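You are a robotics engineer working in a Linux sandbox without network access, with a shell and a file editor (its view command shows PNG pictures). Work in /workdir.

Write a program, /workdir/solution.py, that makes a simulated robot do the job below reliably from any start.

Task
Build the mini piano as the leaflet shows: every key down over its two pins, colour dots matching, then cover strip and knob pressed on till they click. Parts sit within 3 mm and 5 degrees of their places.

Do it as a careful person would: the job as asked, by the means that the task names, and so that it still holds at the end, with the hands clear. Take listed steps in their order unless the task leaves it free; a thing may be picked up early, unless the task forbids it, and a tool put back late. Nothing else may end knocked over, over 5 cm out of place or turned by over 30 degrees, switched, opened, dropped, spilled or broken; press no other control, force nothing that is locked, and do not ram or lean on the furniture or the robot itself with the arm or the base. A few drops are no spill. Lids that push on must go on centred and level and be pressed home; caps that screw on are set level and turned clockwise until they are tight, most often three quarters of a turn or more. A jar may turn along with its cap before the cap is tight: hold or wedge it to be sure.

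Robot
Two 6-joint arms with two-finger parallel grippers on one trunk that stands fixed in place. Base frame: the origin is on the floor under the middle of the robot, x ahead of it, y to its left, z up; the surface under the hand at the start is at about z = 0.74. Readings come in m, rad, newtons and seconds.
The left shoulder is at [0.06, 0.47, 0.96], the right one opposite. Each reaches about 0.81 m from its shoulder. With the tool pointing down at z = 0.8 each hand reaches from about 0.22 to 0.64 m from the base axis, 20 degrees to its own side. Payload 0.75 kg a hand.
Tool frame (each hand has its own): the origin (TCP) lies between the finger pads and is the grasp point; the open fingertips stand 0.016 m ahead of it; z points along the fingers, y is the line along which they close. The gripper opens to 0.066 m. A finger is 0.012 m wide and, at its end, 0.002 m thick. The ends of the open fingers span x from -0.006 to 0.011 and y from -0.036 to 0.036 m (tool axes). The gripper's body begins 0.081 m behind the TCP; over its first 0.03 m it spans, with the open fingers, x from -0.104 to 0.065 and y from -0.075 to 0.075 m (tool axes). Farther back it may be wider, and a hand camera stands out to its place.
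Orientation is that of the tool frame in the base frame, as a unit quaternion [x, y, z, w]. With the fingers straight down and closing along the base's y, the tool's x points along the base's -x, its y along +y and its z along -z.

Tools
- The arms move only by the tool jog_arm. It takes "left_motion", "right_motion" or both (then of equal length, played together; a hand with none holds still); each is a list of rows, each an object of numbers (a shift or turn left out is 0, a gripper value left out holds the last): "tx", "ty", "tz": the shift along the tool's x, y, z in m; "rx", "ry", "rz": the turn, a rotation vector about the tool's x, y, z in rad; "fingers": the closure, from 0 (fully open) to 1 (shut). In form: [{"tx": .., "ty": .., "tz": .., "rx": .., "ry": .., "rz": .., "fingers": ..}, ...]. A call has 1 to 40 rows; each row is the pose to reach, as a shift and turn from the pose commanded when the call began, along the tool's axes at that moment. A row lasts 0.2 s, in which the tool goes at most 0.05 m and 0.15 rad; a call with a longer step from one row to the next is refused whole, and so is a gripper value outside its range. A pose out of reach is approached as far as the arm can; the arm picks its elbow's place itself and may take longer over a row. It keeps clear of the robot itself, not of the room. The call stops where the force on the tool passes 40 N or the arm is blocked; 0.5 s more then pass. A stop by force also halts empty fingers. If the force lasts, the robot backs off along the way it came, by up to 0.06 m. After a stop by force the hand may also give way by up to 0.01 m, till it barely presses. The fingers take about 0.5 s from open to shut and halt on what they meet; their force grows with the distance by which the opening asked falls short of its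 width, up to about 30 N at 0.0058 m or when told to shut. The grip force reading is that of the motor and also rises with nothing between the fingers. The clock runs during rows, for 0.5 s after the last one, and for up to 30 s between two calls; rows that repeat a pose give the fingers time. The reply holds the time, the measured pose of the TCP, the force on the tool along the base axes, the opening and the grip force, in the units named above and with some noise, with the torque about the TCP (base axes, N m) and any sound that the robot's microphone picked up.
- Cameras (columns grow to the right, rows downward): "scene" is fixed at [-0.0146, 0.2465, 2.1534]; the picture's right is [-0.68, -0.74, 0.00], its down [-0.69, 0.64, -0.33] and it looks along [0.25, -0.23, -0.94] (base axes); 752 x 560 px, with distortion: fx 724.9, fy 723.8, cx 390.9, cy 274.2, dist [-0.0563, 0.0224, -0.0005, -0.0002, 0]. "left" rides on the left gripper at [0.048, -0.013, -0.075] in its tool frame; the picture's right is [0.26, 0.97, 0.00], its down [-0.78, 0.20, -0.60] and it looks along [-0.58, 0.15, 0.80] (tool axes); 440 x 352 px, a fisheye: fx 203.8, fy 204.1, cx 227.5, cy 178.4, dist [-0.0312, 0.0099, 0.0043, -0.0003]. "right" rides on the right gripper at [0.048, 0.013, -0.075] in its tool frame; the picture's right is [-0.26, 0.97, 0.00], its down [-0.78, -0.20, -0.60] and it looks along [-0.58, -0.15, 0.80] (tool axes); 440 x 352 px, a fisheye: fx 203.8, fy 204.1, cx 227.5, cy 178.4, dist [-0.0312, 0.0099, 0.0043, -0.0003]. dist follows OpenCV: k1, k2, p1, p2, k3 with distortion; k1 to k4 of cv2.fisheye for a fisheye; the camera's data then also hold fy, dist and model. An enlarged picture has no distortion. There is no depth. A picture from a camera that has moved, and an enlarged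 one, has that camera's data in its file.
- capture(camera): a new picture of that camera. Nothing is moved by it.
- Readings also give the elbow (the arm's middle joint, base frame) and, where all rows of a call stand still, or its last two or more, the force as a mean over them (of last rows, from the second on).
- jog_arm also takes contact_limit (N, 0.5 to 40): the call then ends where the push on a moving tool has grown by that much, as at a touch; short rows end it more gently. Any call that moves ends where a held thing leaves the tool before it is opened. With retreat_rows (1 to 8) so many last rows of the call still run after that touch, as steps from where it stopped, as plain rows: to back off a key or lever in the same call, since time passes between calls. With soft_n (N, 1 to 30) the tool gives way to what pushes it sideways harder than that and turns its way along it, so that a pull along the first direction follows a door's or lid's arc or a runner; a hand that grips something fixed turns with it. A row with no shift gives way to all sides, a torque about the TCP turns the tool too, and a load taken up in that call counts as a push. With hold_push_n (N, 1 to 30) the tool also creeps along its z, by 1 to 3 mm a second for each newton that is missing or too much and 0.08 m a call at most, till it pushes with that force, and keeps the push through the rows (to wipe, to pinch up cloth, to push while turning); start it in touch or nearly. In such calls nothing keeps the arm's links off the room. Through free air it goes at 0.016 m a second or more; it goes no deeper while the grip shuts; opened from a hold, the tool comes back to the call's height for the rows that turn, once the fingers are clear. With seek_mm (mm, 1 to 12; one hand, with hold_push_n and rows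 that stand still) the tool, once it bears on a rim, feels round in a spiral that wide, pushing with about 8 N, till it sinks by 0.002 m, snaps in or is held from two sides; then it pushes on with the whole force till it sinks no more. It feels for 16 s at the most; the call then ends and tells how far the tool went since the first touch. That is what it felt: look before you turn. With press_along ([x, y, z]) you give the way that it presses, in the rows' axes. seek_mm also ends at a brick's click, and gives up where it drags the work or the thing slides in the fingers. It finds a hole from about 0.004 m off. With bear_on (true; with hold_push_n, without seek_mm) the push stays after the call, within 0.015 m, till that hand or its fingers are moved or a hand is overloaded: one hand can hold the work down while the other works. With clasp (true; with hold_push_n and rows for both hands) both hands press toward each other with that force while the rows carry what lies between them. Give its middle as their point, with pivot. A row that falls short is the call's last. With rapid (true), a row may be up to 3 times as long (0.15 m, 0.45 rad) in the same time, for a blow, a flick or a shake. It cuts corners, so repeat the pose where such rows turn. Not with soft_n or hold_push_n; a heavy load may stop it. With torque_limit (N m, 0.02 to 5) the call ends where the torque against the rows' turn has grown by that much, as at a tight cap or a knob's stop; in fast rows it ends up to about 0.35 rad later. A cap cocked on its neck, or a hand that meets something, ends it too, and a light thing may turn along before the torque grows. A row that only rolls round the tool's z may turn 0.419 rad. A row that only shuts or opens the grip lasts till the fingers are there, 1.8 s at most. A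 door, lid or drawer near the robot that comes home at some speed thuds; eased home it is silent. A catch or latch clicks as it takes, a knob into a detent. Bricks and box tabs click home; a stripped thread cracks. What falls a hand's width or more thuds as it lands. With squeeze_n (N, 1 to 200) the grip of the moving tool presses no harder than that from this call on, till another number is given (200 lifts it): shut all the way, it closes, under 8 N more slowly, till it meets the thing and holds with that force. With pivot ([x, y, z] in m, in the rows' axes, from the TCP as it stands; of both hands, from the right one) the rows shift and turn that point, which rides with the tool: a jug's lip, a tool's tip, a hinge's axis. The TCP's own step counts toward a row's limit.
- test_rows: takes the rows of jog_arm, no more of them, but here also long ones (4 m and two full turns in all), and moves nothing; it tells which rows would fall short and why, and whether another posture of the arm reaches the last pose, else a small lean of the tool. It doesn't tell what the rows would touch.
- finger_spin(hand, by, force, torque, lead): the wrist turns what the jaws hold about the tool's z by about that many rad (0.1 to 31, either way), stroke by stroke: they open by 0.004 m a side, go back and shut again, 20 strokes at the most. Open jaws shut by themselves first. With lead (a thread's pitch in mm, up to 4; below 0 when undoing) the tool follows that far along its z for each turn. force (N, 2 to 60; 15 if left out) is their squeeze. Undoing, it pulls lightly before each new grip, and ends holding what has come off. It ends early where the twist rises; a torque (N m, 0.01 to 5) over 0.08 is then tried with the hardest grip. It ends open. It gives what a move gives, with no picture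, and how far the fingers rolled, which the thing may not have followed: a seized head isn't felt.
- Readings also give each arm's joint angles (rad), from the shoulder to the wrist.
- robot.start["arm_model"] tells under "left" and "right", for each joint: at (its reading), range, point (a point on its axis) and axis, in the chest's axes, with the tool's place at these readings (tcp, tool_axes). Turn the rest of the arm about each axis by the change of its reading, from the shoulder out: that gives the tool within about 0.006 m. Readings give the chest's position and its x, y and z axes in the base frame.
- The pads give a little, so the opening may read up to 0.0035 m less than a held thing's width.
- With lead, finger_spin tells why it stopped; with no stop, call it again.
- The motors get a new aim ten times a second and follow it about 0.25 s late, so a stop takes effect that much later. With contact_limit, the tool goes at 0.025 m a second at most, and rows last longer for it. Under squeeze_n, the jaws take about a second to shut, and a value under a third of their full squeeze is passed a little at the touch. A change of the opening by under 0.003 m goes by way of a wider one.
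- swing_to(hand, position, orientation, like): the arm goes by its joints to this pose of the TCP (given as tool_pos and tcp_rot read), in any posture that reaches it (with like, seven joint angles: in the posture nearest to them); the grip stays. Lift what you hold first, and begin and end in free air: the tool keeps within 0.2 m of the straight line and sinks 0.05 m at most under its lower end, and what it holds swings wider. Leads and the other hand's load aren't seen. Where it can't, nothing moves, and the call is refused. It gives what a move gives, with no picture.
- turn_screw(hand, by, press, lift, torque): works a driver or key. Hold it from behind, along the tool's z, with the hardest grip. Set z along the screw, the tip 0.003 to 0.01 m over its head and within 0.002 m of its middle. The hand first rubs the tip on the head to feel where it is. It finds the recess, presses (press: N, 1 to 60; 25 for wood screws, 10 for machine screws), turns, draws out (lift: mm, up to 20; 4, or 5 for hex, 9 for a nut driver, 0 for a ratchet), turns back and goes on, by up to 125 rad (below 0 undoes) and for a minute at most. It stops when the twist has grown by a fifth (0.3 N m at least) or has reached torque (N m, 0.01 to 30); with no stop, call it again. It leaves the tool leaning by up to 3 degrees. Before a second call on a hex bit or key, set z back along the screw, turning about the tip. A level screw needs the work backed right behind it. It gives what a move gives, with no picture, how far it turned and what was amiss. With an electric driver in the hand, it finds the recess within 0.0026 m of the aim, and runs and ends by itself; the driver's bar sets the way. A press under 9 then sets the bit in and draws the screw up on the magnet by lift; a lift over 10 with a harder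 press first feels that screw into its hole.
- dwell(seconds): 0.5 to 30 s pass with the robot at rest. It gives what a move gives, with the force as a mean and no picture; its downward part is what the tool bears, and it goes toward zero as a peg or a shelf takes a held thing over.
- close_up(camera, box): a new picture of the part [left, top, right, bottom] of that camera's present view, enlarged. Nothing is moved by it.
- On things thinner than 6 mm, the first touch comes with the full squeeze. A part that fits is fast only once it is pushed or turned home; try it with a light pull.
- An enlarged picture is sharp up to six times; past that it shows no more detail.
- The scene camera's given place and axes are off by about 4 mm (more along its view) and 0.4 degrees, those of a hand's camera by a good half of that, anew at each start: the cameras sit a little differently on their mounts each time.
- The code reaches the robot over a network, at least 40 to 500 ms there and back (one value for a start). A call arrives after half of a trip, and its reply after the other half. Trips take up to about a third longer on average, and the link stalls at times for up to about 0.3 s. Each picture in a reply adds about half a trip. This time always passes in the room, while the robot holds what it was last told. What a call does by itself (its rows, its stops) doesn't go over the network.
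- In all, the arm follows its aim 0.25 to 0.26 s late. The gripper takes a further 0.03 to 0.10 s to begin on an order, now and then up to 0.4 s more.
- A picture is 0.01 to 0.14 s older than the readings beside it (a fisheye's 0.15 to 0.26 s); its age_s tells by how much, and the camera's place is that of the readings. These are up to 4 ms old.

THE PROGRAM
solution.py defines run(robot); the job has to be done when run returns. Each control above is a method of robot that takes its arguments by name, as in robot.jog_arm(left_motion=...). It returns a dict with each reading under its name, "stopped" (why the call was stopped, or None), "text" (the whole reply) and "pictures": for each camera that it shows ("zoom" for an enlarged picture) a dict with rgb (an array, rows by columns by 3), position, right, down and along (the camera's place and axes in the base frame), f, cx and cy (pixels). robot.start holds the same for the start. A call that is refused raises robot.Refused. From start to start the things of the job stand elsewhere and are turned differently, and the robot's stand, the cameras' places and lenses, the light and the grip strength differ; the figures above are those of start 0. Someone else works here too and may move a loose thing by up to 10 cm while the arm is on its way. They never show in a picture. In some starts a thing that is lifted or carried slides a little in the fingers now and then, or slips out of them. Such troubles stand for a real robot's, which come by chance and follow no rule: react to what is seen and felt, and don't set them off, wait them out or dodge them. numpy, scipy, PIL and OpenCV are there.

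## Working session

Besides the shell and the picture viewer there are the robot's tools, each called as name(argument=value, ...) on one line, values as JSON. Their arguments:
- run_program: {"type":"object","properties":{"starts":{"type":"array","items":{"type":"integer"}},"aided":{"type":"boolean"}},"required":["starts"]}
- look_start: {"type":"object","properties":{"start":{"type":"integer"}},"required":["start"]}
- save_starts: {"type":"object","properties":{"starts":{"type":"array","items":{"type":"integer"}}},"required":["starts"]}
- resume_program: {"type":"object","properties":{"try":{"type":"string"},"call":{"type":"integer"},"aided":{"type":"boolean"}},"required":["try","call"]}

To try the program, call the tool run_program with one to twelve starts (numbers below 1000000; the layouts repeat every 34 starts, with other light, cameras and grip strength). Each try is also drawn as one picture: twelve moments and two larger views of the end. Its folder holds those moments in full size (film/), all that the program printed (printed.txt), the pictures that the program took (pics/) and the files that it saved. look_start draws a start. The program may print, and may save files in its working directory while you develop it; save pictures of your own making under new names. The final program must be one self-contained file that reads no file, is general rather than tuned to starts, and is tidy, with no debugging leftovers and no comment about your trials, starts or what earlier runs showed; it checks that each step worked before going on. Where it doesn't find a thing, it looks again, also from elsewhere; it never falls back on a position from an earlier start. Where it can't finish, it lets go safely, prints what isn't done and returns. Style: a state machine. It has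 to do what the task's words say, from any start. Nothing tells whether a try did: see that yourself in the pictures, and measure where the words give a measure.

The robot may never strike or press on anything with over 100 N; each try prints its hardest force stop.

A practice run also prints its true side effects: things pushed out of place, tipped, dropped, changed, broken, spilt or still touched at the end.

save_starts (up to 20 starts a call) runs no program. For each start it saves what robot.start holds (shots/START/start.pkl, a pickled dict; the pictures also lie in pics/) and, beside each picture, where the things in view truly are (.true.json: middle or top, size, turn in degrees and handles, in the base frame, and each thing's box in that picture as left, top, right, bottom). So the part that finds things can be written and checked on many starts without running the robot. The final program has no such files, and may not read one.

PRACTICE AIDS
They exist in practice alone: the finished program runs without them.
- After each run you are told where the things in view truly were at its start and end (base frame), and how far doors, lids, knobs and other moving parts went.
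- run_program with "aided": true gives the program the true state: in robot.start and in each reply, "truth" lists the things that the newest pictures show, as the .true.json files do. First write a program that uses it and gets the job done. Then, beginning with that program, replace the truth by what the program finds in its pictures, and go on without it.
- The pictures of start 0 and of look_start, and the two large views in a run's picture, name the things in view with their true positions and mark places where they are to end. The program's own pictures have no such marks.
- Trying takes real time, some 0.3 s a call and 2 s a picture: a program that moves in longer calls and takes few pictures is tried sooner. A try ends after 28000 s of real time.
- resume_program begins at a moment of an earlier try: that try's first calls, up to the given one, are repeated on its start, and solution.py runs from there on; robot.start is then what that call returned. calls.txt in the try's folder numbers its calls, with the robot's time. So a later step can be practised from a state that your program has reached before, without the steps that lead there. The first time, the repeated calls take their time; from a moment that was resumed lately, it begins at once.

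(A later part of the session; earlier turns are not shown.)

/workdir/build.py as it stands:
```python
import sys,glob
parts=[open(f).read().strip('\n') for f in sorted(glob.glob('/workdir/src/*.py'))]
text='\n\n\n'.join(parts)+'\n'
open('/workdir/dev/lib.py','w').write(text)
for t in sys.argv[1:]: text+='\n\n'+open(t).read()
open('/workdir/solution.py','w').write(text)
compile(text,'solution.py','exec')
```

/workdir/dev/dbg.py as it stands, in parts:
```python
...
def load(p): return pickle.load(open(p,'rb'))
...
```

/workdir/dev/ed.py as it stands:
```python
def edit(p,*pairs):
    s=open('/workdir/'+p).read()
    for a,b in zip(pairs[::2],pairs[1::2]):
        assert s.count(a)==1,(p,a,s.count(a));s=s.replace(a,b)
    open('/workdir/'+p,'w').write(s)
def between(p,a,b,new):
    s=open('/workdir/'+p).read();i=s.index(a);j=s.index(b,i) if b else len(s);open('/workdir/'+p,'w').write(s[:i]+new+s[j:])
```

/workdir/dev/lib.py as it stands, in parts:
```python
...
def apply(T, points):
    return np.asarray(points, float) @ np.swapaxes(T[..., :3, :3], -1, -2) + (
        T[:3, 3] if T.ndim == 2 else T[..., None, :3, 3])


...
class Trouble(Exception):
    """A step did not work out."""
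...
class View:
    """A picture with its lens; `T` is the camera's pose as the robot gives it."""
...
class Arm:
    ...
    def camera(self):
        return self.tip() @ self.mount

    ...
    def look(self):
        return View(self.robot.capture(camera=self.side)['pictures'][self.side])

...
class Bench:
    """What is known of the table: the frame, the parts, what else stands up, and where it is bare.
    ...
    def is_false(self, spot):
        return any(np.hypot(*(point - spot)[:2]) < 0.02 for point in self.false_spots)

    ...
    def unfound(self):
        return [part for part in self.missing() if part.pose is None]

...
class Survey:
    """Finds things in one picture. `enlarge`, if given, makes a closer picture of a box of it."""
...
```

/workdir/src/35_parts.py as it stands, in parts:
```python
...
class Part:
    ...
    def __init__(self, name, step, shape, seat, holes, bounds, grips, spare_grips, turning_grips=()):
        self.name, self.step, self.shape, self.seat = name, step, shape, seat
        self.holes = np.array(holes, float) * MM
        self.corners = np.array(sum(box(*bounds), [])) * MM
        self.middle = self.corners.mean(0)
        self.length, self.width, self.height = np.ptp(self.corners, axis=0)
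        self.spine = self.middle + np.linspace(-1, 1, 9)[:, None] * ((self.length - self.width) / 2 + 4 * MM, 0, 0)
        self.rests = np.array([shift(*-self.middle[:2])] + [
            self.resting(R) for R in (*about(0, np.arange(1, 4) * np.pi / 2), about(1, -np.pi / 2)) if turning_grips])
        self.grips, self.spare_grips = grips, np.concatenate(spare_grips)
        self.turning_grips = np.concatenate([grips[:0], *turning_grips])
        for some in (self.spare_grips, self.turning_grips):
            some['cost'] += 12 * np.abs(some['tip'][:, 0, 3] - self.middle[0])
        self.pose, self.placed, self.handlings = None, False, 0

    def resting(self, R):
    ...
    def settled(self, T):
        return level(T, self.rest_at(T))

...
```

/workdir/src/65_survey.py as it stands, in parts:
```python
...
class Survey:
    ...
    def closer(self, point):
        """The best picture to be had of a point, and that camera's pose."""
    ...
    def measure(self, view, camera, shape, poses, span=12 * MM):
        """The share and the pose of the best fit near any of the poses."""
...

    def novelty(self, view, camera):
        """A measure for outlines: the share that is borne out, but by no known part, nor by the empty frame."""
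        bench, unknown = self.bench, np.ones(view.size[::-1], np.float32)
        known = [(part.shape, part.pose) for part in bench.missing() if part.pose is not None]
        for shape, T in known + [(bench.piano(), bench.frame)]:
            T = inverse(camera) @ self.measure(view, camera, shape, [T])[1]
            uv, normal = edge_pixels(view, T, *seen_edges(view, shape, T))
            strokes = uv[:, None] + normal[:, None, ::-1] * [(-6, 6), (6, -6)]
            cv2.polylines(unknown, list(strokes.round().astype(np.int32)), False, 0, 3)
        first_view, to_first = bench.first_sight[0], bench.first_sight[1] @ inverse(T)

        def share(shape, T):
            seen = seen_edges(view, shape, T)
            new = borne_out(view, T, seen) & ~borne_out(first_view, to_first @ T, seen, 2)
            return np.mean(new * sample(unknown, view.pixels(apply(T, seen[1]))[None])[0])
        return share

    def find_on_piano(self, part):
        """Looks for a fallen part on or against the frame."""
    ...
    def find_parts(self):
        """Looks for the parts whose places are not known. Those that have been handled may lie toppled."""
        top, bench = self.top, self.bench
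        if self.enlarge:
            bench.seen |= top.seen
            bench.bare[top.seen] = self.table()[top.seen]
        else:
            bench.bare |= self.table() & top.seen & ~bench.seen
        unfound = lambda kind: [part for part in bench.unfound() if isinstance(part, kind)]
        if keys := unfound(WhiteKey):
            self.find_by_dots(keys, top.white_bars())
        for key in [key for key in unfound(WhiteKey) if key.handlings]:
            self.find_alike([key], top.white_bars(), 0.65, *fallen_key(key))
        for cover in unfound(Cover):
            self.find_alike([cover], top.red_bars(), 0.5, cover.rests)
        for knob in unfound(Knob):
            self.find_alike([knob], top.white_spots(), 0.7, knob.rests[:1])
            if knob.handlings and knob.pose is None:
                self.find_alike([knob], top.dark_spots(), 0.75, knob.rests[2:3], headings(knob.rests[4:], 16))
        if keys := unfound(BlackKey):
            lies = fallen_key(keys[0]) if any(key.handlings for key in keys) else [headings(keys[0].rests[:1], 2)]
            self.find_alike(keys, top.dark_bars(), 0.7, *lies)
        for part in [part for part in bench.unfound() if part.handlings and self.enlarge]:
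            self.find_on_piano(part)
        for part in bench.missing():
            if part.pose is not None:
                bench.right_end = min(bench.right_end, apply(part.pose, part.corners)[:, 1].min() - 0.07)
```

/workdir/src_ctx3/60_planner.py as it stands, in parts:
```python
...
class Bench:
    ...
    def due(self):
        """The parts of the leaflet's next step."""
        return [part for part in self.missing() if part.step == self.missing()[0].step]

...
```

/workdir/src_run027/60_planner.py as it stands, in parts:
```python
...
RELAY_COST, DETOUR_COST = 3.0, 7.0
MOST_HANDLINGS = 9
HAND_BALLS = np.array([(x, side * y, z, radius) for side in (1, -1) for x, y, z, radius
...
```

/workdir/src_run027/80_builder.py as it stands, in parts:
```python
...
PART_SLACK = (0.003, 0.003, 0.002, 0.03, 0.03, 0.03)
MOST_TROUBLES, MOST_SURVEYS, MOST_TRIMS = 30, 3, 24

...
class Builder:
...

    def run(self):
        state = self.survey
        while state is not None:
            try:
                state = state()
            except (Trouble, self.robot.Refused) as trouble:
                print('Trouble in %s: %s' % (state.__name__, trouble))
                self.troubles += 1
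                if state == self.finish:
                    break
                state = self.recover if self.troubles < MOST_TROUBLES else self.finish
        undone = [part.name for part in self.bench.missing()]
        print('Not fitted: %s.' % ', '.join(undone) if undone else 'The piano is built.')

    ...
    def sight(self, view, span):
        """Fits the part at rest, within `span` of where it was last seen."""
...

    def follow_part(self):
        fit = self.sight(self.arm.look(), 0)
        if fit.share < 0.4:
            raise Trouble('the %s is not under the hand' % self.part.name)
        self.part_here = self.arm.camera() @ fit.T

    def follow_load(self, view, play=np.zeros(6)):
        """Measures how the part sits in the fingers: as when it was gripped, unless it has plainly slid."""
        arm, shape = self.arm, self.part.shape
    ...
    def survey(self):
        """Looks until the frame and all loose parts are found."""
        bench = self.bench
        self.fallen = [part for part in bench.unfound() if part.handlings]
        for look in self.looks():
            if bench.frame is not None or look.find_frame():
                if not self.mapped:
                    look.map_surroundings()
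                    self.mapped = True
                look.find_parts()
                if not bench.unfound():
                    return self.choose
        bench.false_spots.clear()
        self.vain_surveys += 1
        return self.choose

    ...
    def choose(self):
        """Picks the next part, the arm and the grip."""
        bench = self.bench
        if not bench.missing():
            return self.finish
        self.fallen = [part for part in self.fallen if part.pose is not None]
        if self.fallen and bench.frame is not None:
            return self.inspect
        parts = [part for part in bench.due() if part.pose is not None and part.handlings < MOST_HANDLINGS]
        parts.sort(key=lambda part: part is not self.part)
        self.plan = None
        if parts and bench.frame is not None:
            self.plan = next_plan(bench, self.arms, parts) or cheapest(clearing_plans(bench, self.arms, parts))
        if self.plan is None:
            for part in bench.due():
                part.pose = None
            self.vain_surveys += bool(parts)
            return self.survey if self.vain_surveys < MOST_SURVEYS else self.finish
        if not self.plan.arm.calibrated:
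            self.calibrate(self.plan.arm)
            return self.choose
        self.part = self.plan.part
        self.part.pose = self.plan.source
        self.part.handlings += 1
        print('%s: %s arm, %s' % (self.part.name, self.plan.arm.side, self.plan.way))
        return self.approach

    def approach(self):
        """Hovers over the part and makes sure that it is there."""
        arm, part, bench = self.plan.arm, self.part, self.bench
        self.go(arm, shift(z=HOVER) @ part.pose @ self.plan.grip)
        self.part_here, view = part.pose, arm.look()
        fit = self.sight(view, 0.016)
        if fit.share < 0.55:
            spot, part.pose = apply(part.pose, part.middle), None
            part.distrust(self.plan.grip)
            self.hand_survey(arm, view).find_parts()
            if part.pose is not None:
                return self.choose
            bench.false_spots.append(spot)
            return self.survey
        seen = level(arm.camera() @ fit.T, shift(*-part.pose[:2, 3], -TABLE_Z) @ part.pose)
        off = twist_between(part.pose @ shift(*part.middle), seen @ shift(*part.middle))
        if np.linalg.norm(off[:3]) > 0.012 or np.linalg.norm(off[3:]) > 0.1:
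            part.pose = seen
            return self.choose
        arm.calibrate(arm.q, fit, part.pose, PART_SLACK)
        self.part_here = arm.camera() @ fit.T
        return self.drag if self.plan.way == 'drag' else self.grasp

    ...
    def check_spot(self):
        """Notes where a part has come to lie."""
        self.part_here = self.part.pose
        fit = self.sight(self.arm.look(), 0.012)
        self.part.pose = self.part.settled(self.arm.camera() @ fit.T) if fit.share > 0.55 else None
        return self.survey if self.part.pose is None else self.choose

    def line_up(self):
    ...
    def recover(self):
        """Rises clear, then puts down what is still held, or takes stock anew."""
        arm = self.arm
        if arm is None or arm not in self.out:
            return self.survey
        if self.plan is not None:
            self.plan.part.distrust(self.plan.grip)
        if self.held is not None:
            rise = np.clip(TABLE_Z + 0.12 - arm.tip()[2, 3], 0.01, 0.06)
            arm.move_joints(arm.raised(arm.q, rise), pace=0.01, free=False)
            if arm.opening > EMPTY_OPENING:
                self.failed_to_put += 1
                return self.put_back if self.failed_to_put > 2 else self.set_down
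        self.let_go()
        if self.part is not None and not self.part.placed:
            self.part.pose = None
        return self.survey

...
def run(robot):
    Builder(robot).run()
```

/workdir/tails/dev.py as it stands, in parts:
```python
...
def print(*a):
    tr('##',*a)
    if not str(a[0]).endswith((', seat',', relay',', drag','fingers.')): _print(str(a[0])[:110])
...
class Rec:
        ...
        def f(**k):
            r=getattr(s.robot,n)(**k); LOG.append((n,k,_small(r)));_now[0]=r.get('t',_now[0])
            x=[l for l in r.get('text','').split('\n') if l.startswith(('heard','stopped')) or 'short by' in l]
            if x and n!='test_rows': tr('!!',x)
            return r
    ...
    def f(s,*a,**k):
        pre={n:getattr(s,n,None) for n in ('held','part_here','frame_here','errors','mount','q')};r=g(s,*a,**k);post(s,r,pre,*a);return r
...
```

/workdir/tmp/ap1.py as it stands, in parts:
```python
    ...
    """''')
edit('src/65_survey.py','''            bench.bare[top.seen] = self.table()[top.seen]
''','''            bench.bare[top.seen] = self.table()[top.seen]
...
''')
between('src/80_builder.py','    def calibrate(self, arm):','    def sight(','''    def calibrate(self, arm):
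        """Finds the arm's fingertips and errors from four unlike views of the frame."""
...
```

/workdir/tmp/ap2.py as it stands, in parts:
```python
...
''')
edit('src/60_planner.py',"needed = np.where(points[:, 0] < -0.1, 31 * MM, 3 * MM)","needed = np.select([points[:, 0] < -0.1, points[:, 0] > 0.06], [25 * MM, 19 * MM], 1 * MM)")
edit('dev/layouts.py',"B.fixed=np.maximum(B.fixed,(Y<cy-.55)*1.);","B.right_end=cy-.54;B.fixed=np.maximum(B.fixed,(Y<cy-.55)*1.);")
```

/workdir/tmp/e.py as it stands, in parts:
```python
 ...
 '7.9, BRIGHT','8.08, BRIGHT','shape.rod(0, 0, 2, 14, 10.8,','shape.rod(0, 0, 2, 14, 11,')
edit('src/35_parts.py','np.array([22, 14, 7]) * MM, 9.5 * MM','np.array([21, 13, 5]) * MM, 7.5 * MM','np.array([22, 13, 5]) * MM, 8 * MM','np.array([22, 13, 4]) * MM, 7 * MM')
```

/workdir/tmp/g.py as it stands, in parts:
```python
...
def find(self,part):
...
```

```bash
cd /workdir; cat dev/ed.py; cat src/40_tracker.py src/50_arm.py
```

```text
def edit(p,*pairs):
    s=open('/workdir/'+p).read()
    for a,b in zip(pairs[::2],pairs[1::2]):
        assert s.count(a)==1,(p,a,s.count(a));s=s.replace(a,b)
    open('/workdir/'+p,'w').write(s)
def between(p,a,b,new):
    s=open('/workdir/'+p).read();i=s.index(a);j=s.index(b,i) if b else len(s);open('/workdir/'+p,'w').write(s[:i]+new+s[j:])
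# ---------------------------------------------------------------- fitting outlines to a picture

def hidden(points, eye, solids):
    ray = unit(eye - points)
    points = points + 1.2 * MM * ray
    length = np.linalg.norm(eye - points, axis=1)
    blocked = np.zeros(len(points), bool)
    for planes in solids:
        rate = ray @ planes[:, :3].T + 1e-12
        reach = -(points @ planes[:, :3].T + planes[:, 3]) / rate
        blocked |= np.where(rate < 0, reach, 0).max(1).clip(0) < np.where(rate > 0, reach, 9).min(1).clip(0, length)
    return blocked


def seen_edges(view, shape, T, covers=()):
    """The edges in sight with the thing at T in the camera: the edges, their points, and outward steps."""
    edges, eye = shape.edges, inverse(T)[:3, 3]
    ray = unit(eye - edges['point'])
    outward = unit(np.cross(edges['along'], ray))
    points = edges['point'] + edges['radius'][:, None] * outward
    facing = lambda name: (edges[name] * ray).sum(1)
    lit = edges['matte'] & ((edges['face'] - edges['beyond']) @ (view.T[2, :3] @ T[:3, :3]) > 0.5)
    keep = ((facing('face') > edges['least']) | ~edges['face'].any(1)) & ((facing('beyond') < 0.04) | lit)
    keep &= (np.abs(facing('along')) < 0.93) & view.shows(view.pixels(apply(T, points)))
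    edges, points, outward = edges[keep], points[keep], outward[keep]
    keep = ~hidden(points + 0.4 * MM * outward, eye, shape.solids)
    for side in (2, -2):
        inside = apply(T, points + side * outward * np.linalg.norm(eye - points, axis=1)[:, None] / view.f[0])
        keep &= ~hidden(inside, np.zeros(3), covers)
    return edges[keep], points[keep], outward[keep]


def edge_pixels(view, T, edges, points, outward):
    """Pixels of edge points, and the outward normals there."""
    uv = view.pixels(apply(T, points))
    normal = unit(view.pixels(apply(T, points + 1e-4 * edges['along'])) - uv)[:, ::-1] * (-1, 1)
    side = ((view.pixels(apply(T, points + 1e-4 * outward)) - uv) * normal).sum(1)
    return uv, normal * np.sign(side)[:, None]


def weigh(change, colour):
    return np.where(colour.any(-1), (change * colour).sum(-1), 0.6 * np.linalg.norm(change, axis=-1))


def find_edges(view, uv, normal, colour, reach):
    """Offsets along the normals to the best step of the right colour, and how clear each is."""
    steps = np.arange(-2 * int(reach + 2), 2 * int(reach + 2) + 1) * 0.5
    strip = sample(view.smooth, uv[:, None] + normal[:, None] * steps[:, None])
    drop, level = weigh(strip[:, :-4] - strip[:, 4:], colour[:, None]), strip.max(2)
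    contrast = (drop / (level[:, :-4] / 2 + level[:, 4:] / 2 + 12))[:, 1:-1]
    contrast = contrast * ((drop[:, 1:-1] >= drop[:, :-2]) & (drop[:, 1:-1] > drop[:, 2:]))
    steps = steps[3:-3]
    best = (np.minimum(contrast, 0.4) * np.exp(-(steps / reach) ** 2)).argmax(1)
    row = np.arange(len(best))
    a, b, c = (drop[row, best + i] for i in range(3))
    offset = steps[best] + np.clip(0.25 * (a - c) / np.minimum(a - 2 * b + c, -1e-6), -0.5, 0.5)
    return offset, np.clip((contrast[row, best] - 0.04) / 0.12, 0, 1)


class Fit:
    """The pose T of a shape in a camera, refined from `start`.

    It is expected at `guess`, within `spread`: shifts along the shape's axes, then turns about `pivot`.
    `share` is the part of the visible outline that the picture bears out.
    """

    def __init__(self, view, shape, guess, spread, covers=(), pivot=(0, 0, 0), reaches=(4, 2.5, 2), start=None):
        to_pivot = np.eye(6)
        to_pivot[:3, 3:] = np.cross(np.eye(3), pivot).T
        stiffness = to_pivot.T @ np.diag(np.array(spread, float) ** -2) @ to_pivot
        self.T = guess if start is None else start
        self.share, self.merit, self.count, self.information = 0.0, 0.0, 0, np.zeros((6, 6))
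        for reach in reaches:
            edges, points, outward = seen_edges(view, shape, self.T, covers)
            if len(edges) < 8:
                self.share = self.merit = 0.0
                return
            uv, normal = edge_pixels(view, self.T, edges, points, outward)
            offset, clarity = find_edges(view, uv, normal, edges['colour'], reach)
            J = np.stack([((view.pixels(apply(nudge(self.T, step), points)) - uv) * normal).sum(1)
                          for step in np.eye(6) * 1e-5], 1) / 1e-5
            away, twist = twist_between(guess, self.T), np.zeros(6)
            for scale in (1, 0.6, 0.4, 0.3):
                weight = edges['trust'] * clarity / edges['noise'] ** 2
                weight /= (1 + ((offset - J @ twist) / scale / reach) ** 2) ** 2
                self.information = J.T @ (J * weight[:, None])
                twist = np.linalg.solve(self.information + stiffness, J.T @ (weight * offset) - stiffness @ away)
            self.T = nudge(self.T, twist)
            self.matched = (np.abs(offset - J @ twist) < 1) & (clarity > 0.2)
            self.uv, self.count = uv + normal * (J @ twist)[:, None], len(edges)
            self.share = np.average(self.matched, weights=edges['trust'])
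            self.merit = self.share ** 2 * edges['trust'].sum() * np.exp(-away @ stiffness @ away / 60)


def borne_out(view, T, seen, within=1.0):
    """For each of the edge points, whether the picture has such an edge there."""
    offset, clarity = find_edges(view, *edge_pixels(view, T, *seen), seen[0]['colour'], 2 * within)
    return (np.abs(offset) < within) & (clarity > 0.3)


def support(view, shape, T, rival, covers):
    """How many edge points bear out pose T where a rival pose would put them elsewhere."""
    edges, points, outward = seen = seen_edges(view, shape, T, covers)
    if not len(edges):
        return 0
    uv, normal = edge_pixels(view, T, edges, points, outward)
    apart = np.abs(((view.pixels(apply(rival, points)) - uv) * normal).sum(1)) > 2
    return np.sum(apart & borne_out(view, T, seen))


def refutes(view, shape, new, old, covers):
    """Whether the picture speaks clearly for the new fit against the old."""
    return support(view, shape, new.T, old.T, covers) > 1.7 * support(view, shape, old.T, new.T, covers) + 5


def likely_poses(view, shape, T, ranges, covers, pivot):
    """Of the poses within `ranges` of T, the few unlike ones with the strongest or the fullest outline."""
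    seen = seen_edges(view, shape, T, covers)
    if len(seen[0]) < 8 or not np.any(ranges):
        return [T]
    edges, points, outward = (array[::len(array) // 130 + 1] for array in seen)
    uv, normal = edge_pixels(view, T, edges, points, outward)
    pivot = shift(*pivot)
    moved = lambda twists: (T @ pivot @ pose(Rotation.from_rotvec(twists[:, 3:]).as_matrix(), twists[:, :3])
                            @ inverse(pivot))
    travel = np.linalg.norm(view.pixels(apply(moved(np.eye(6) * 1e-4), points)) - uv, axis=-1).mean(1) / 1e-4
    counts = np.array(ranges) * travel / 2.6
    while np.prod(2 * np.ceil(counts) + 1) > 20000:
        counts *= 0.93
    guesses = moved(grid(*[np.arange(-n, n + 1) * limit / max(n, 1) for n, limit in zip(np.ceil(counts), ranges)]))
    scores = []
    for some in np.array_split(guesses.astype(np.float32), len(guesses) // 1000 + 1):
        uv = view.pixels(apply(some, points))
        change = weigh(sample(view.evened, uv - 2 * normal) - sample(view.evened, uv + 2 * normal), edges['colour'])
        scores.append([change.clip(-most, most) @ edges['trust'] for most in (0.3, 0.12)])
    likely = set()
    for ranked in np.argsort(-np.concatenate(scores, 1))[:, :300]:
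        for _ in range(3):
            if len(ranked):
                likely.add(ranked[0])
                uv = view.pixels(apply(guesses[ranked], points))
                ranked = ranked[np.linalg.norm(uv - uv[0], axis=-1).mean(1) > 3.5]
    return guesses[sorted(likely)]


def best_of(fits):
    return max(fits, key=lambda fit: fit.merit)


def search(view, shape, T, ranges, spread, covers=(), pivot=None, reaches=(4, 2.5, 2)):
    """The best fit within `ranges` of T: shifts along the shape's axes, then turns about `pivot`."""
    pivot = shape.edges['point'].mean(0) if pivot is None else pivot
    return best_of(Fit(view, shape, T, spread, covers, pivot, reaches, start)
                   for start in likely_poses(view, shape, T, ranges, covers, pivot))
# ---------------------------------------------------------------- arms

JOINTS = [0, 1, 3, 4, 5, 6]
UPPER_ARM = np.array([0.0595, 0.0, 0.3])
FOREARM = np.array([0.0, 0.0, 0.3])
WRIST_TO_TCP = 0.1998
TCP_TO_TIP = shift(0.002, 0.0, 0.016)
FULL_OPENING = 0.066
JOINT_STEP = np.array([0.08, 0.05, 0.06, 0.14, 0.14, 0.14])
JOINT_SCATTER = np.array([1.2, 3.0, 4.0, 2.0, 3.0, 2.5]) * 1e-3
MOST_STALL, MOST_MISS = 0.016, 0.025
ROW_NAMES = ('tx', 'ty', 'tz', 'rx', 'ry', 'rz')


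def forward(q):
    """TCP poses relative to the shoulder."""
    q = np.moveaxis(np.asarray(q, float), -1, 0)
    upper = about(2, q[0]) @ about(1, q[1])
    fore = upper @ about(1, q[2])
    R = fore @ about(2, q[3]) @ about(1, q[4]) @ about(2, q[5])
    return pose(R, upper @ UPPER_ARM + fore @ FOREARM + R[..., 2] * WRIST_TO_TCP)


def backward(T):
    """Elbow-up joint angles for TCP poses relative to the shoulder; nan out of reach."""
    x, y, z = np.moveaxis(T[..., :3, 3] - T[..., :3, 2] * WRIST_TO_TCP, -1, 0)
    a, b, crank = np.linalg.norm(UPPER_ARM), FOREARM[2], np.arctan2(UPPER_ARM[0], UPPER_ARM[2])
    with np.errstate(invalid='ignore'):
        bend = np.arccos((x * x + y * y + z * z - a * a - b * b) / (2 * a * b))
    q0 = np.arctan2(y, x)
    q1 = np.arctan2(np.hypot(x, y), z) - np.arctan2(b * np.sin(bend), a + b * np.cos(bend)) - crank
    q2 = bend + crank
    W = about(1, -q1 - q2) @ about(2, -q0) @ T[..., :3, :3]
    return np.stack([q0, q1, q2, np.arctan2(W[..., 1, 2], W[..., 0, 2]),
                     np.arccos(np.clip(W[..., 2, 2], -1, 1)),
                     np.arctan2(W[..., 2, 1], -W[..., 2, 0])], -1)


def route(start, end, pace):
    """Postures, one a row, that take the TCP round the shoulder at an even rate of climb."""
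    def at(share):
        q = start + (end - start) * share[:, None]
        T = forward(q)
        polar = np.array([(np.hypot(x, y), np.arctan2(y, x), z) for x, y, z in forward([start, end])[:, :3, 3]])
        radius, angle, z = (polar[0] + (polar[1] - polar[0]) * share[:, None]).T
        T[:, :3, 3] = np.c_[radius * np.cos(angle), radius * np.sin(angle), z]
        change = wrap(backward(T) - q)
        return q + change if np.all(np.abs(change) < 0.6) else q

    share = np.linspace(0, 1, 17)
    q = at(share)
    T = forward(q)
    steps = np.array([twist_between(a, b) for a, b in zip(T, T[1:])])
    rows = np.max([np.abs(np.diff(q, axis=0) / JOINT_STEP).max(1),
                   np.linalg.norm(steps[:, :3], axis=1) / pace,
                   np.linalg.norm(steps[:, 3:], axis=1) / 0.12], 0)
    rows = np.r_[0, np.cumsum(rows + 1e-9)]
    count = int(rows[-1]) + 2
    ease = np.minimum(1, 0.55 * np.minimum(np.arange(1, count + 1), np.arange(count, 0, -1)))
    return at(np.interp(np.r_[0, np.cumsum(ease)] / ease.sum() * rows[-1], rows, share))


def joint_play(q):
    """Sag of the soft joints under gravity, and half the width of their dead band."""
    reach = np.hypot(*forward(q)[:2, 3])
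    fore = reach - (about(1, q[1]) @ UPPER_ARM)[0]
    sag = np.array([0, 2 + 44 * reach, 13 - 28 * fore, 0, 0, 0])
    band = np.array([2.4, 9 + 24 * reach, 1 + 28 * fore, 3, 4.5, 4.5])
    return sag * 1e-3, band * 1e-3


class Arm:
    """One arm. Its poses are those of the point between the fingertips.

    `errors` holds what the readings are off by: six joint angles and the shoulder's place.
    `refused` lists the poses that the robot would not go to.
    """

    def __init__(self, robot, side):
        self.robot, self.side = robot, side
        model = robot.start['arm_model'][side]
        mirror = np.sign(model['axis'][0][2])
        self.signs = np.array([mirror, 1, 1, mirror, 1, mirror])
        chest = pose(np.array(robot.start['chest axes']).T, robot.start['chest position'])
        self.shoulder = chest @ shift(*model['point'][1])
        self.limits = np.array(model['range'])[JOINTS]
        tcp = self.shoulder @ forward(np.array(model['at'])[JOINTS] * self.signs)
        self.mount = inverse(tcp @ TCP_TO_TIP) @ View(robot.start['pictures'][side]).T
        self.errors = np.zeros(9)
        self.doubt = np.diag([0.025, 0.02, 0.02, 0.05, 0.04, 0.05, 0.008, 0.008, 0.004]) ** 2
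        self.extra_lag, self.stall = np.zeros((3, 6)), np.zeros(6)
        self.read(robot.start)
        self.command, self.command_known = self.q.copy(), False
        self.calibrated = self.clicked = False
        self.refused = []

    def read(self, reply):
        self.reply = reply
        self.q = np.array(reply[self.side + '_joint angles'])[JOINTS] * self.signs
        self.opening = reply[self.side + '_grip_width']

    def tip(self, q=None, errors=None):
        q = self.q if q is None else q
        errors = self.errors if errors is None else errors
        return shift(*errors[6:]) @ self.shoulder @ forward(q + errors[:6]) @ TCP_TO_TIP

    def camera(self):
        return self.tip() @ self.mount

    def solve(self, T):
        base = shift(*self.errors[6:]) @ self.shoulder
        return wrap(backward(inverse(base) @ T @ inverse(TCP_TO_TIP)) - self.errors[:6])

    def allows(self, q, reserve=0.0):
        """Whether postures keep off the joints' ends, the straight elbow and the straight wrist."""
        margin = reserve * np.array([0.03, 0.015, 0.06, 0.03, 0.04, 0.06])
        low = np.maximum(self.limits[:, 0] + 0.01, [-1.6, -9, 0.36, -1.7, 0.2, -9])
        high = np.minimum(self.limits[:, 1] - 0.01, [1.6, 9, 2.8, 1.7, 9, 9])
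        return np.all((q > low + margin) & (q < high - margin), -1)

    def look(self):
        return View(self.robot.capture(camera=self.side)['pictures'][self.side])

    def finger_solids(self):
        return finger_shape(self.opening).solids_at(inverse(self.mount))

    def link_solids(self):
        """Solids that hold the whole arm."""
        upper = about(2, self.q[0]) @ about(1, self.q[1])
        elbow, tip = upper @ UPPER_ARM, inverse(self.shoulder) @ self.tip()
        wrist, cube = apply(tip, (0, 0, -0.21)), grid(*[(-0.055, 0.055)] * 3)
        shape = Shape()
        for a, b in ((-0.12 * UP, 0 * UP), (0 * UP, elbow), (elbow, wrist)):
            shape.solid(np.r_[a + cube, b + cube] / MM)
        shape.solid(apply(tip, hand_points(FULL_OPENING) * 1.1) / MM)
        return shape.solids_at(self.shoulder)

    def find_fingertips(self, views):
        """Corrects the camera's place on the hand. The dark fingers stand out in the brightest of many views."""
        blend = View({**views[0].picture, 'rgb': np.max([view.rgb for view in views], 0)})
        fit = search(blend, fingertip_shape(self.opening), inverse(self.mount), (0.005, 0.005, 0.007, 0, 0, 0),
                     [0.004] * 3 + [0.002] * 3, reaches=(3, 2, 2))
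        if fit.share > 0.7:
            self.mount = inverse(fit.T)
        return fit.share > 0.7

    def calibrate(self, q, fit, true_pose, slack):
        """Corrects `errors` by a fit, made in posture q, of something whose pose is known to within `slack`."""
        noise = np.linalg.inv(fit.information + np.eye(6)) + np.diag(slack) ** 2
        miss = lambda errors: twist_between(true_pose, self.tip(q, errors) @ self.mount @ fit.T)
        errors = self.errors
        for _ in range(3):
            J = np.stack([miss(errors + step) - miss(errors - step) for step in np.eye(9) * 1e-4], 1) / 2e-4
            gain = self.doubt @ J.T @ np.linalg.inv(J @ self.doubt @ J.T + noise)
            errors = self.errors - gain @ (miss(errors) + J @ (self.errors - errors))
        self.errors, self.doubt = errors, self.doubt - gain @ J @ self.doubt

    def send(self, commands, opening=None, **options):
        """Plays joint commands, one a row."""
        gap = twist_between(forward(self.command), forward(commands[0])).reshape(2, 3)
        extra = int(np.max(np.linalg.norm(gap, axis=1) / (0.045, 0.14)))
        commands = [*np.linspace(self.command, commands[0], 2 * extra + 2)[1:-1], *commands]
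        for first in range(0, len(commands), 40):
            some, origin = commands[first:first + 40], forward(self.command)
            rows = [dict(zip(ROW_NAMES, twist_between(origin, T).tolist())) for T in forward(some)]
            if opening is not None:
                rows[0]['fingers'] = float(np.clip(1 - opening / FULL_OPENING, 0, 1))
            self.read(self.robot.jog_arm(**{self.side + '_motion': rows}, **options))
            self.command = np.array(some[-1])
            self.clicked |= 'snap' in self.reply['text']
            short = 'short by' in self.reply['text']
            if short:
                self.refused.append(forward(commands[-1]))
            if short or self.reply['stopped']:
                self.command, self.command_known = self.q.copy(), False
                raise Trouble('the %s arm was stopped: %s' % (self.side, self.reply['stopped'] or 'out of reach'))

    def set_fingers(self, opening, **options):
        self.send([self.command], opening, **options)

    def settle_command(self):
        """An absolute order, in free air, after which the commanded pose is known."""
        q = self.q - joint_play(self.q)[0]
        T = self.shoulder @ forward(q)
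        self.read(self.robot.swing_to(hand=self.side, position=T[:3, 3].tolist(),
                                      orientation=Rotation.from_matrix(T[:3, :3]).as_quat().tolist(),
                                      like=np.insert(q * self.signs, 2, 0).tolist()))
        self.command, self.command_known = q, not self.reply['stopped']

    def move_joints(self, goal, pace=0.04, exact=True, free=True, insist=False, opening=None):
        """Moves with each joint's command led by its sag and dead band, and ends inside the band.

        In `free` air, or past the goal, what it misses the goal by is learnt for the next moves.
        To `insist` is to lead a joint further by what it has just stalled short.
        """
        if free and not self.command_known:
            self.settle_command()
        path = route(self.q, goal, pace)
        ways = np.sign(np.gradient(path, axis=0)).astype(int) * (np.ptp(path, axis=0) > 0.8e-3)
        lead = insist * self.stall * (np.sign(self.stall) == ways[-1]) * np.exp(-np.abs(goal - self.q) / 0.06)
        joints, commands = np.arange(6), []
        for q, way in zip(path, ways):
            sag, band = joint_play(q)
            commands.append(q - sag + way * band - self.extra_lag[way, joints] + lead)
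        if exact:
            commands += [commands[-1]] * 2 + [goal - sag - self.extra_lag[0]]
        self.send(commands, opening)
        short = (goal - self.q) * way
        stall = way * np.clip(np.abs(lead) + np.maximum(0.35 * short, short - 2.5e-3), 0, MOST_STALL)
        self.stall = np.where(way == 0, self.stall, stall)
        wanted, missed = ((forward(a) - forward(b))[:3, 3] for a, b in ((goal, path[0]), (self.q, goal)))
        if exact and free and np.linalg.norm(missed) > MOST_MISS:
            raise Trouble('the %s arm does not get to where it is sent' % self.side)
        if exact and (free or wanted @ missed > 0):
            miss = (self.q - goal - lead) * (np.abs(goal - path[0]) > 3e-3) * np.abs(way)
            self.extra_lag += 0.15 * np.clip(miss, -8e-3, 8e-3)
            self.extra_lag[way, joints] += 0.2 * np.clip(miss, -8e-3, 8e-3) + 0.4 * way * np.clip(way * miss - 5e-3, 0, 0.012)

    def posture(self, T):
        q = self.solve(T)
        if not self.allows(q):
            raise Trouble('a pose is out of the %s arm\'s reach' % self.side)
        return q

    def move(self, T, **how):
        self.move_joints(self.posture(T), **how)

    def trim(self, T, points, **how):
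        """Brings points of the hand to where T has them by few joints, as each that moves adds scatter."""
        goal = self.posture(T)
        place = lambda tip: np.r_[(apply(tip, points) * (1, 1, 0.4)).ravel() / np.sqrt(len(points)),
                                  0.025 * twist_between(T, tip)[3:]]
        J = np.stack([place(self.tip(goal + step)) - place(T) for step in np.eye(6) * 1e-4], 1) / 1e-4
        choices = []
        for moving in grid(*[(False, True)] * 6):
            off = (self.q - goal) * ~moving
            off[moving] = -np.linalg.pinv(J[:, moving]) @ J @ off
            choices.append((np.sum((J @ off) ** 2) + np.sum((J * JOINT_SCATTER * moving) ** 2) / 2, off))
        q = goal + min(choices, key=lambda choice: choice[0])[1]
        self.move_joints(q if self.allows(q) else goal, **how)

    def raised(self, q, height):
        """A posture that much higher, drawn in toward the shoulder as far as that takes."""
        T = self.tip(q)
        inward = unit((self.shoulder[:3, 3] - T[:3, 3]) * (1, 1, 0))
        for back in (0, 0.15, 0.4, 1):
            higher = self.solve(shift(*(UP + back * inward) * height) @ T)
            if self.allows(higher) and np.abs(higher - q).max() < 1:
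                return higher
        return q - (0, height / 0.45, 0, 0, 0, 0)
```

```bash
cd /workdir; cat > tmp/e11.py <<'EOF'
import sys; sys.path.insert(0,'/workdir/dev')
from ed import *
B='src/80_builder.py'
between(B,"    def run(self):","        undone = ",'''    def run(self):
        state, tries_to_finish = self.survey, 0
        while state is not None and tries_to_finish < 3:
            tries_to_finish += state == self.finish
            try:
                state = state()
            except Exception as trouble:
                print('Trouble in %s: %s' % (state.__name__, trouble))
                self.troubles += 1
                state = self.finish if tries_to_finish or self.troubles >= MOST_TROUBLES else self.recover
''')
edit(B,'''        bench.false_spots.clear()
        self.vain_surveys += 1
''','''        bench.false_spots.clear()
''',
'''            for part in bench.due():
                part.pose = None
            self.vain_surveys += bool(parts)
''','''            for part in bench.due():
                part.lose()
            self.vain_surveys += 1
''',
'''    def follow_part(self):
        fit = self.sight(self.arm.look(), 0)
        if fit.share < 0.4:
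            raise Trouble('the %s is not under the hand' % self.part.name)
        self.part_here = self.arm.camera() @ fit.T
''','''    def follow_part(self):
        """Measures where the part lies under the hand. Of a toppled one, little may show."""
        fit = self.sight(self.arm.look(), 0)
        if fit.share > 0.4:
            self.part_here = self.arm.camera() @ fit.T
        elif fit.share < 0.2 or self.part_here[2, 2] > 0.7:
            raise Trouble('the %s is not under the hand' % self.part.name)
''',
'''        if self.part is not None and not self.part.placed:
            self.part.pose = None
''','''        if self.part is not None:
            self.part.lose()
''',
'''        self.part.pose = self.part.settled(self.arm.camera() @ fit.T) if fit.share > 0.55 else None
        return self.survey if self.part.pose is None else self.choose
''','''        if fit.share < 0.55:
            self.part.lose()
            return self.survey
        self.part.pose = self.part.settled(self.arm.camera() @ fit.T)
        return self.choose
''',
'MOST_TROUBLES, MOST_SURVEYS, MOST_TRIMS = 30, 3, 24','MOST_TROUBLES, MOST_SURVEYS, MOST_TRIMS = 30, 4, 24')
edit('src/60_planner.py','MOST_HANDLINGS = 9','MOST_HANDLINGS = 12')
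edit('src/35_parts.py','''        self.pose, self.placed, self.handlings = None, False, 0
''','''        self.pose = self.last_pose = None
        self.placed, self.handlings = False, 0

    def lose(self):
        if self.pose is not None:
            self.pose, self.last_pose = None, self.pose
''')
edit('src/65_survey.py','''    def novelty(self, view, camera):''','''    def find_on_end(self, part):
        """Sees whether a part that was stood on end, which leaves no long outline to search for, still stands so."""
        if part.last_pose is not None and abs(part.last_pose[2, 0]) > 0.7:
            middle = apply(part.last_pose, part.middle)
            share, T = self.measure(*self.closer(middle), part.shape, [part.last_pose])
            if share > 0.6 and not self.bench.is_false(middle):
                part.pose = part.settled(T)

    def novelty(self, view, camera):''',
'''        for part in [part for part in bench.unfound() if part.handlings and self.enlarge]:
''','''        for part in bench.unfound():
            self.find_on_end(part)
        for part in [part for part in bench.unfound() if part.handlings and self.enlarge]:
''')
EOF
python3 tmp/e11.py; python3 build.py tails/dev.py; cat tmp/smoke.py; cat tmp/g2.py; grep -n "" runs/026_start105/trace.txt | sed -n '/\[54[0-9]\]/,/\[57[0-9]\]/p' | cut -c1-170 | head -50
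```

```text
# smoke test: kinematic fake robot, pictures replayed from a log (nearest posture). python3 tmp/smoke.py RUN maxcalls
import sys,os,pickle,glob,importlib.util,numpy as np,cv2
d=sorted(glob.glob('/workdir/runs/%s*'%sys.argv[1]))[0];st,log=pickle.load(open(d+'/log.pkl','rb'))
os.makedirs('/workdir/tmp/smoke',exist_ok=True);os.chdir('/workdir/tmp/smoke')
sp=importlib.util.spec_from_file_location('S','/workdir/solution.py');S=importlib.util.module_from_spec(sp);sp.loader.exec_module(S)
S.MOST_MISS=9
class Done(BaseException): pass
class R:
    class Refused(Exception): pass
    start=st;i=0;n=0
    def __getattr__(s,name):
        def f(**k):
            s.n+=1
            if s.n>int(sys.argv[2]): raise Done
            key=lambda n,k:(n,k.get('camera'),k.get('hand'),'left_motion' in k)
            order=list(range(s.i,len(log)))+list(range(s.i))
            j=next(j for j in order if key(log[j][0],log[j][1])==key(name,k))
            if j-s.i<4 and j>=s.i: s.i=j+1
            r=dict(log[j][2])
            if r.get('pictures'): r['pictures']={c:{**p,'rgb':cv2.imdecode(p['rgb'],1)} for c,p in r['pictures'].items()}
            return r
        return f
try: S.run(R())
except Done: print('smoke done')
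from g import *
for tag,k,S,c,p in cases():
    if tag.endswith('105') or k==0: S.find_on_piano(p);print(tag,k,p.name,None if p.pose is None else ((inverse(S.bench.frame)@p.pose)[:3,3]*1e3,p.pose[2,:3]))
589:[542] 1050s -> check_spot
590:[543] 1050s  sight 0.62/48 [0.5 0.7 1.  2.1 0.2 0.8] tip [58.5  1.2 -2.2]
591:[543] 1050s -> choose
592:[543] 1050s ## pink key: right arm, relay
593:[543] 1050s -> approach cost 4.3 grip [-18.    0.    8.4] z [-5.2  0.  -8.5] x -1.0 src [ 490.6 -289.9] goal [ 509.5 -298.9]
594:[547] 1064s  sight 0.77/57 [ 3.  -0.4 -1.  10.   0.1  0.5] tip [58.3 -0.7  0.4]
595:[547] 1064s  cal 0.77 [ 3.  -0.4 -1.  10.   0.1  0.5] -> [ 2.9 -0.3 -0.8  9.8  0.4  0.7]
596:[547] 1064s -> grasp
597:[549] 1066s  sight 0.66/59 [-0.   0.1  1.2 -0.7 -0.8  1.3] tip [42.2  1.1 -0.8]
598:[551] 1069s  sight 0.30/88 [ 0.2 -0.4  0.1  0.2 -0.1 -0.2] tip [-1.1 -0.   2. ]
599:[551] 1069s ## Trouble in grasp: the pink key is not under the hand
600:[554] 1074s -> survey
601:[558] 1079s    meas 380 0.17 [ 436.4 -257. ]
602:[561] 1079s    meas 380 0.24 [702.7  44.4]
603:[561] 1079s    meas 380 0.25 [728.8 153.5]
604:[562] 1079s    meas 380 0.22 [ 469.9 -287.4]
605:[562] 1079s    meas 380 0.22 [ 483.1 -288.2]
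606:[563] 1079s    meas 380 0.16 [ 731.9 -124.3]
607:[563] 1079s    meas 380 0.18 [ 740.9 -143.1]
608:[564] 1079s    meas 380 0.15 [712.9 112.7]
609:[564] 1079s    meas 380 0.21 [722.   95.4]
610:[565] 1079s    meas 4730 0.80 [525.6 -94.9]
611:[565] 1079s    meas 396 0.00 [614.6 337.2]
612:[565] 1079s    meas 416 0.75 [474.9 101.1]
613:[565] 1079s    meas 396 0.49 [667.2 187.5]
614:[565] 1079s    meas 224 0.99 [310.7 -59.1]
615:[565] 1079s    meas 144 0.88 [ 570.1 -283.7]
616:[565] 1079s  on piano 0.35 None
617:[565] 1079s  unfound ['pink key']
618:[572] 1106s    meas 380 0.24 [702.7  44.4]
```

```bash
cd /workdir; cat dev/dbg.py | head -40; cat > tmp/oe.py <<'EOF'
import sys; sys.path.insert(0,'/workdir/dev')
from lib import *
import pickle
st,log=pickle.load(open('/workdir/runs/026_start105/log.pkl','rb'))
fits=pickle.load(open('/workdir/runs/026_start105/fits.pkl','rb'))
def V(i):
    p=list(log[i][2]['pictures'].values())[0]; return View({**p,'rgb':cv2.imdecode(p['rgb'],1)})
b=Bench();key=b.parts[12]
v=V(547);T=v.T@[f for f in fits if f[0]==547][0][3]
T=key.settled(T);print(T[:3,3],T[2,:3]);T[:2,3]=(.4906,-.2899)
key.last_pose=T;key.handlings=1
for i in range(555,640):
    if log[i][0]=='capture':
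        v=V(i);sc=log[i][1]['camera']=='scene'
        S=Survey(b,v,v.T,[],(lambda box:V(562)) if sc else None)
        key.pose=None;S.find_on_end(key)
        print(i,log[i][1],S.measure(*S.closer(apply(T,key.middle)),key.shape,[T])[0],key.pose is not None)
EOF
OMP_NUM_THREADS=1 python3 tmp/oe.py
```

```text
import sys,pickle; sys.path.insert(0,'/workdir/dev')
from lib import *
np.set_printoptions(precision=1,suppress=True,linewidth=200)
def draw(view,fits=(),scale=2,gain=.7,covers=()):
    im=(255*(view.rgb/255)**gain).astype(np.uint8)
    if covers:
        g=grid(np.linspace(-1.2,1.2,300),np.linspace(-1,1,250));a=np.linalg.norm(g,axis=1,keepdims=True)+1e-9;P=np.c_[g/a*np.sin(a),np.cos(a)]*.3
        uv=view.pixels(P[hidden(P,np.zeros(3),covers)]);uv=uv[view.shows(uv)].round().astype(int);im[uv[:,1],uv[:,0],2]=160
    im=cv2.resize(im,None,fx=scale,fy=scale,interpolation=cv2.INTER_CUBIC)
    for f,col in zip(fits,[(0,255,255),(0,255,0),(255,255,0)]*9):
        if not hasattr(f,'uv'): continue
        for u,ok in zip(f.uv,f.matched): cv2.circle(im,tuple(np.round(((u+.5)*scale-.5)*8).astype(int)),8,col if ok else (255,0,255),-1,cv2.LINE_AA,3)
    return im
def save(path,rgb): cv2.imwrite(path,np.ascontiguousarray(rgb[:,:,::-1]))
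def tile(ims,cols):
    ims=list(ims);ims+=[0*ims[0]]*(-len(ims)%cols);return np.vstack([np.hstack(ims[i:i+cols]) for i in range(0,len(ims),cols)])
def load(p): return pickle.load(open(p,'rb'))
def load_run(tag):
    import glob
    d=sorted(glob.glob('/workdir/runs/%s*'%tag))[0];st,log=load(d+'/log.pkl')
    return d,st,log
def picture(entry):
    p=dict(list(entry[2]['pictures'].values())[0])
    if p['rgb'].ndim<3: p['rgb']=cv2.imdecode(p['rgb'],1)
    return View(p)
[ 0.48469801 -0.29670158  0.863     ] [1.000000e+00 0.000000e+00 6.123234e-17]
556 {'camera': 'scene'} 0.9489795918367347 True
567 {'camera': 'scene'} 0.9489795918367347 True
579 {'camera': 'left'} 0.3076923076923077 False
581 {'camera': 'left'} 0.8 True
583 {'camera': 'left'} 0.0 False
585 {'camera': 'left'} 0.0 False
588 {'camera': 'left'} 0.6153846153846154 True
590 {'camera': 'left'} 0.6226415094339622 True
596 {'camera': 'left'} 0.37209302325581395 False
599 {'camera': 'right'} 0.0 False
601 {'camera': 'right'} 0.0 False
603 {'camera': 'right'} 0.0 False
605 {'camera': 'right'} 0.0 False
608 {'camera': 'right'} 0.0 False
611 {'camera': 'right'} 0.3163265306122449 False
613 {'camera': 'right'} 0.2222222222222222 False
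615 {'camera': 'right'} 0.3375 False
617 {'camera': 'right'} 0.32926829268292684 False
619 {'camera': 'right'} 0.2727272727272727 False
621 {'camera': 'right'} 0.29333333333333333 False
623 {'camera': 'right'} 0.3055555555555556 False
627 {'camera': 'right'} 0.35714285714285715 False
630 {'camera': 'left'} 0.0 False
632 {'camera': 'left'} 0.0 False
634 {'camera': 'left'} 0.0 False
637 {'camera': 'left'} 0.0 False
639 {'camera': 'left'} 0.0 False
```

```bash
cd /workdir; cat > tmp/e12.py <<'EOF'
import sys; sys.path.insert(0,'/workdir/dev')
from ed import *
edit('src/65_survey.py','''        for part in bench.unfound():
            self.find_on_end(part)
        for part in [part for part in bench.unfound() if part.handlings and self.enlarge]:
            self.find_on_piano(part)
''','''        for find in (self.find_on_end, self.find_on_piano) if self.enlarge else ():
            for part in [part for part in bench.unfound() if part.handlings]:
                find(part)
''','share > 0.6 and not self.bench.is_false(middle)','share > 0.7 and not self.bench.is_false(middle)')
EOF
python3 tmp/e12.py; python3 build.py tails/dev.py; export OMP_NUM_THREADS=1; (python3 tmp/smoke.py 019_start4 200 | tail -5; grep -c CRASH tmp/smoke/trace.txt); python3 tmp/smoke2.py inspect grasp drag set_down put_back check_spot line_up find_frame_again lower press release check_seat recover finish 2>&1 | tail -20
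```

```text
smoke done
0
True release -> check_seat
The black key is not down on its seat.
True check_seat -> survey
True recover -> set_down
True finish -> None
False inspect -> choose
False grasp Trouble the black key is not under the hand
False drag Trouble the black key is not under the hand
False set_down -> check_spot
False put_back -> check_spot
False check_spot -> survey
False line_up -> set_down
False find_frame_again -> set_down
False lower Trouble the black key is not to be seen in the fingers
False press Trouble the black key does not click
False release -> check_seat
The black key is not down on its seat.
False check_seat -> survey
False recover -> set_down
False finish -> None
```

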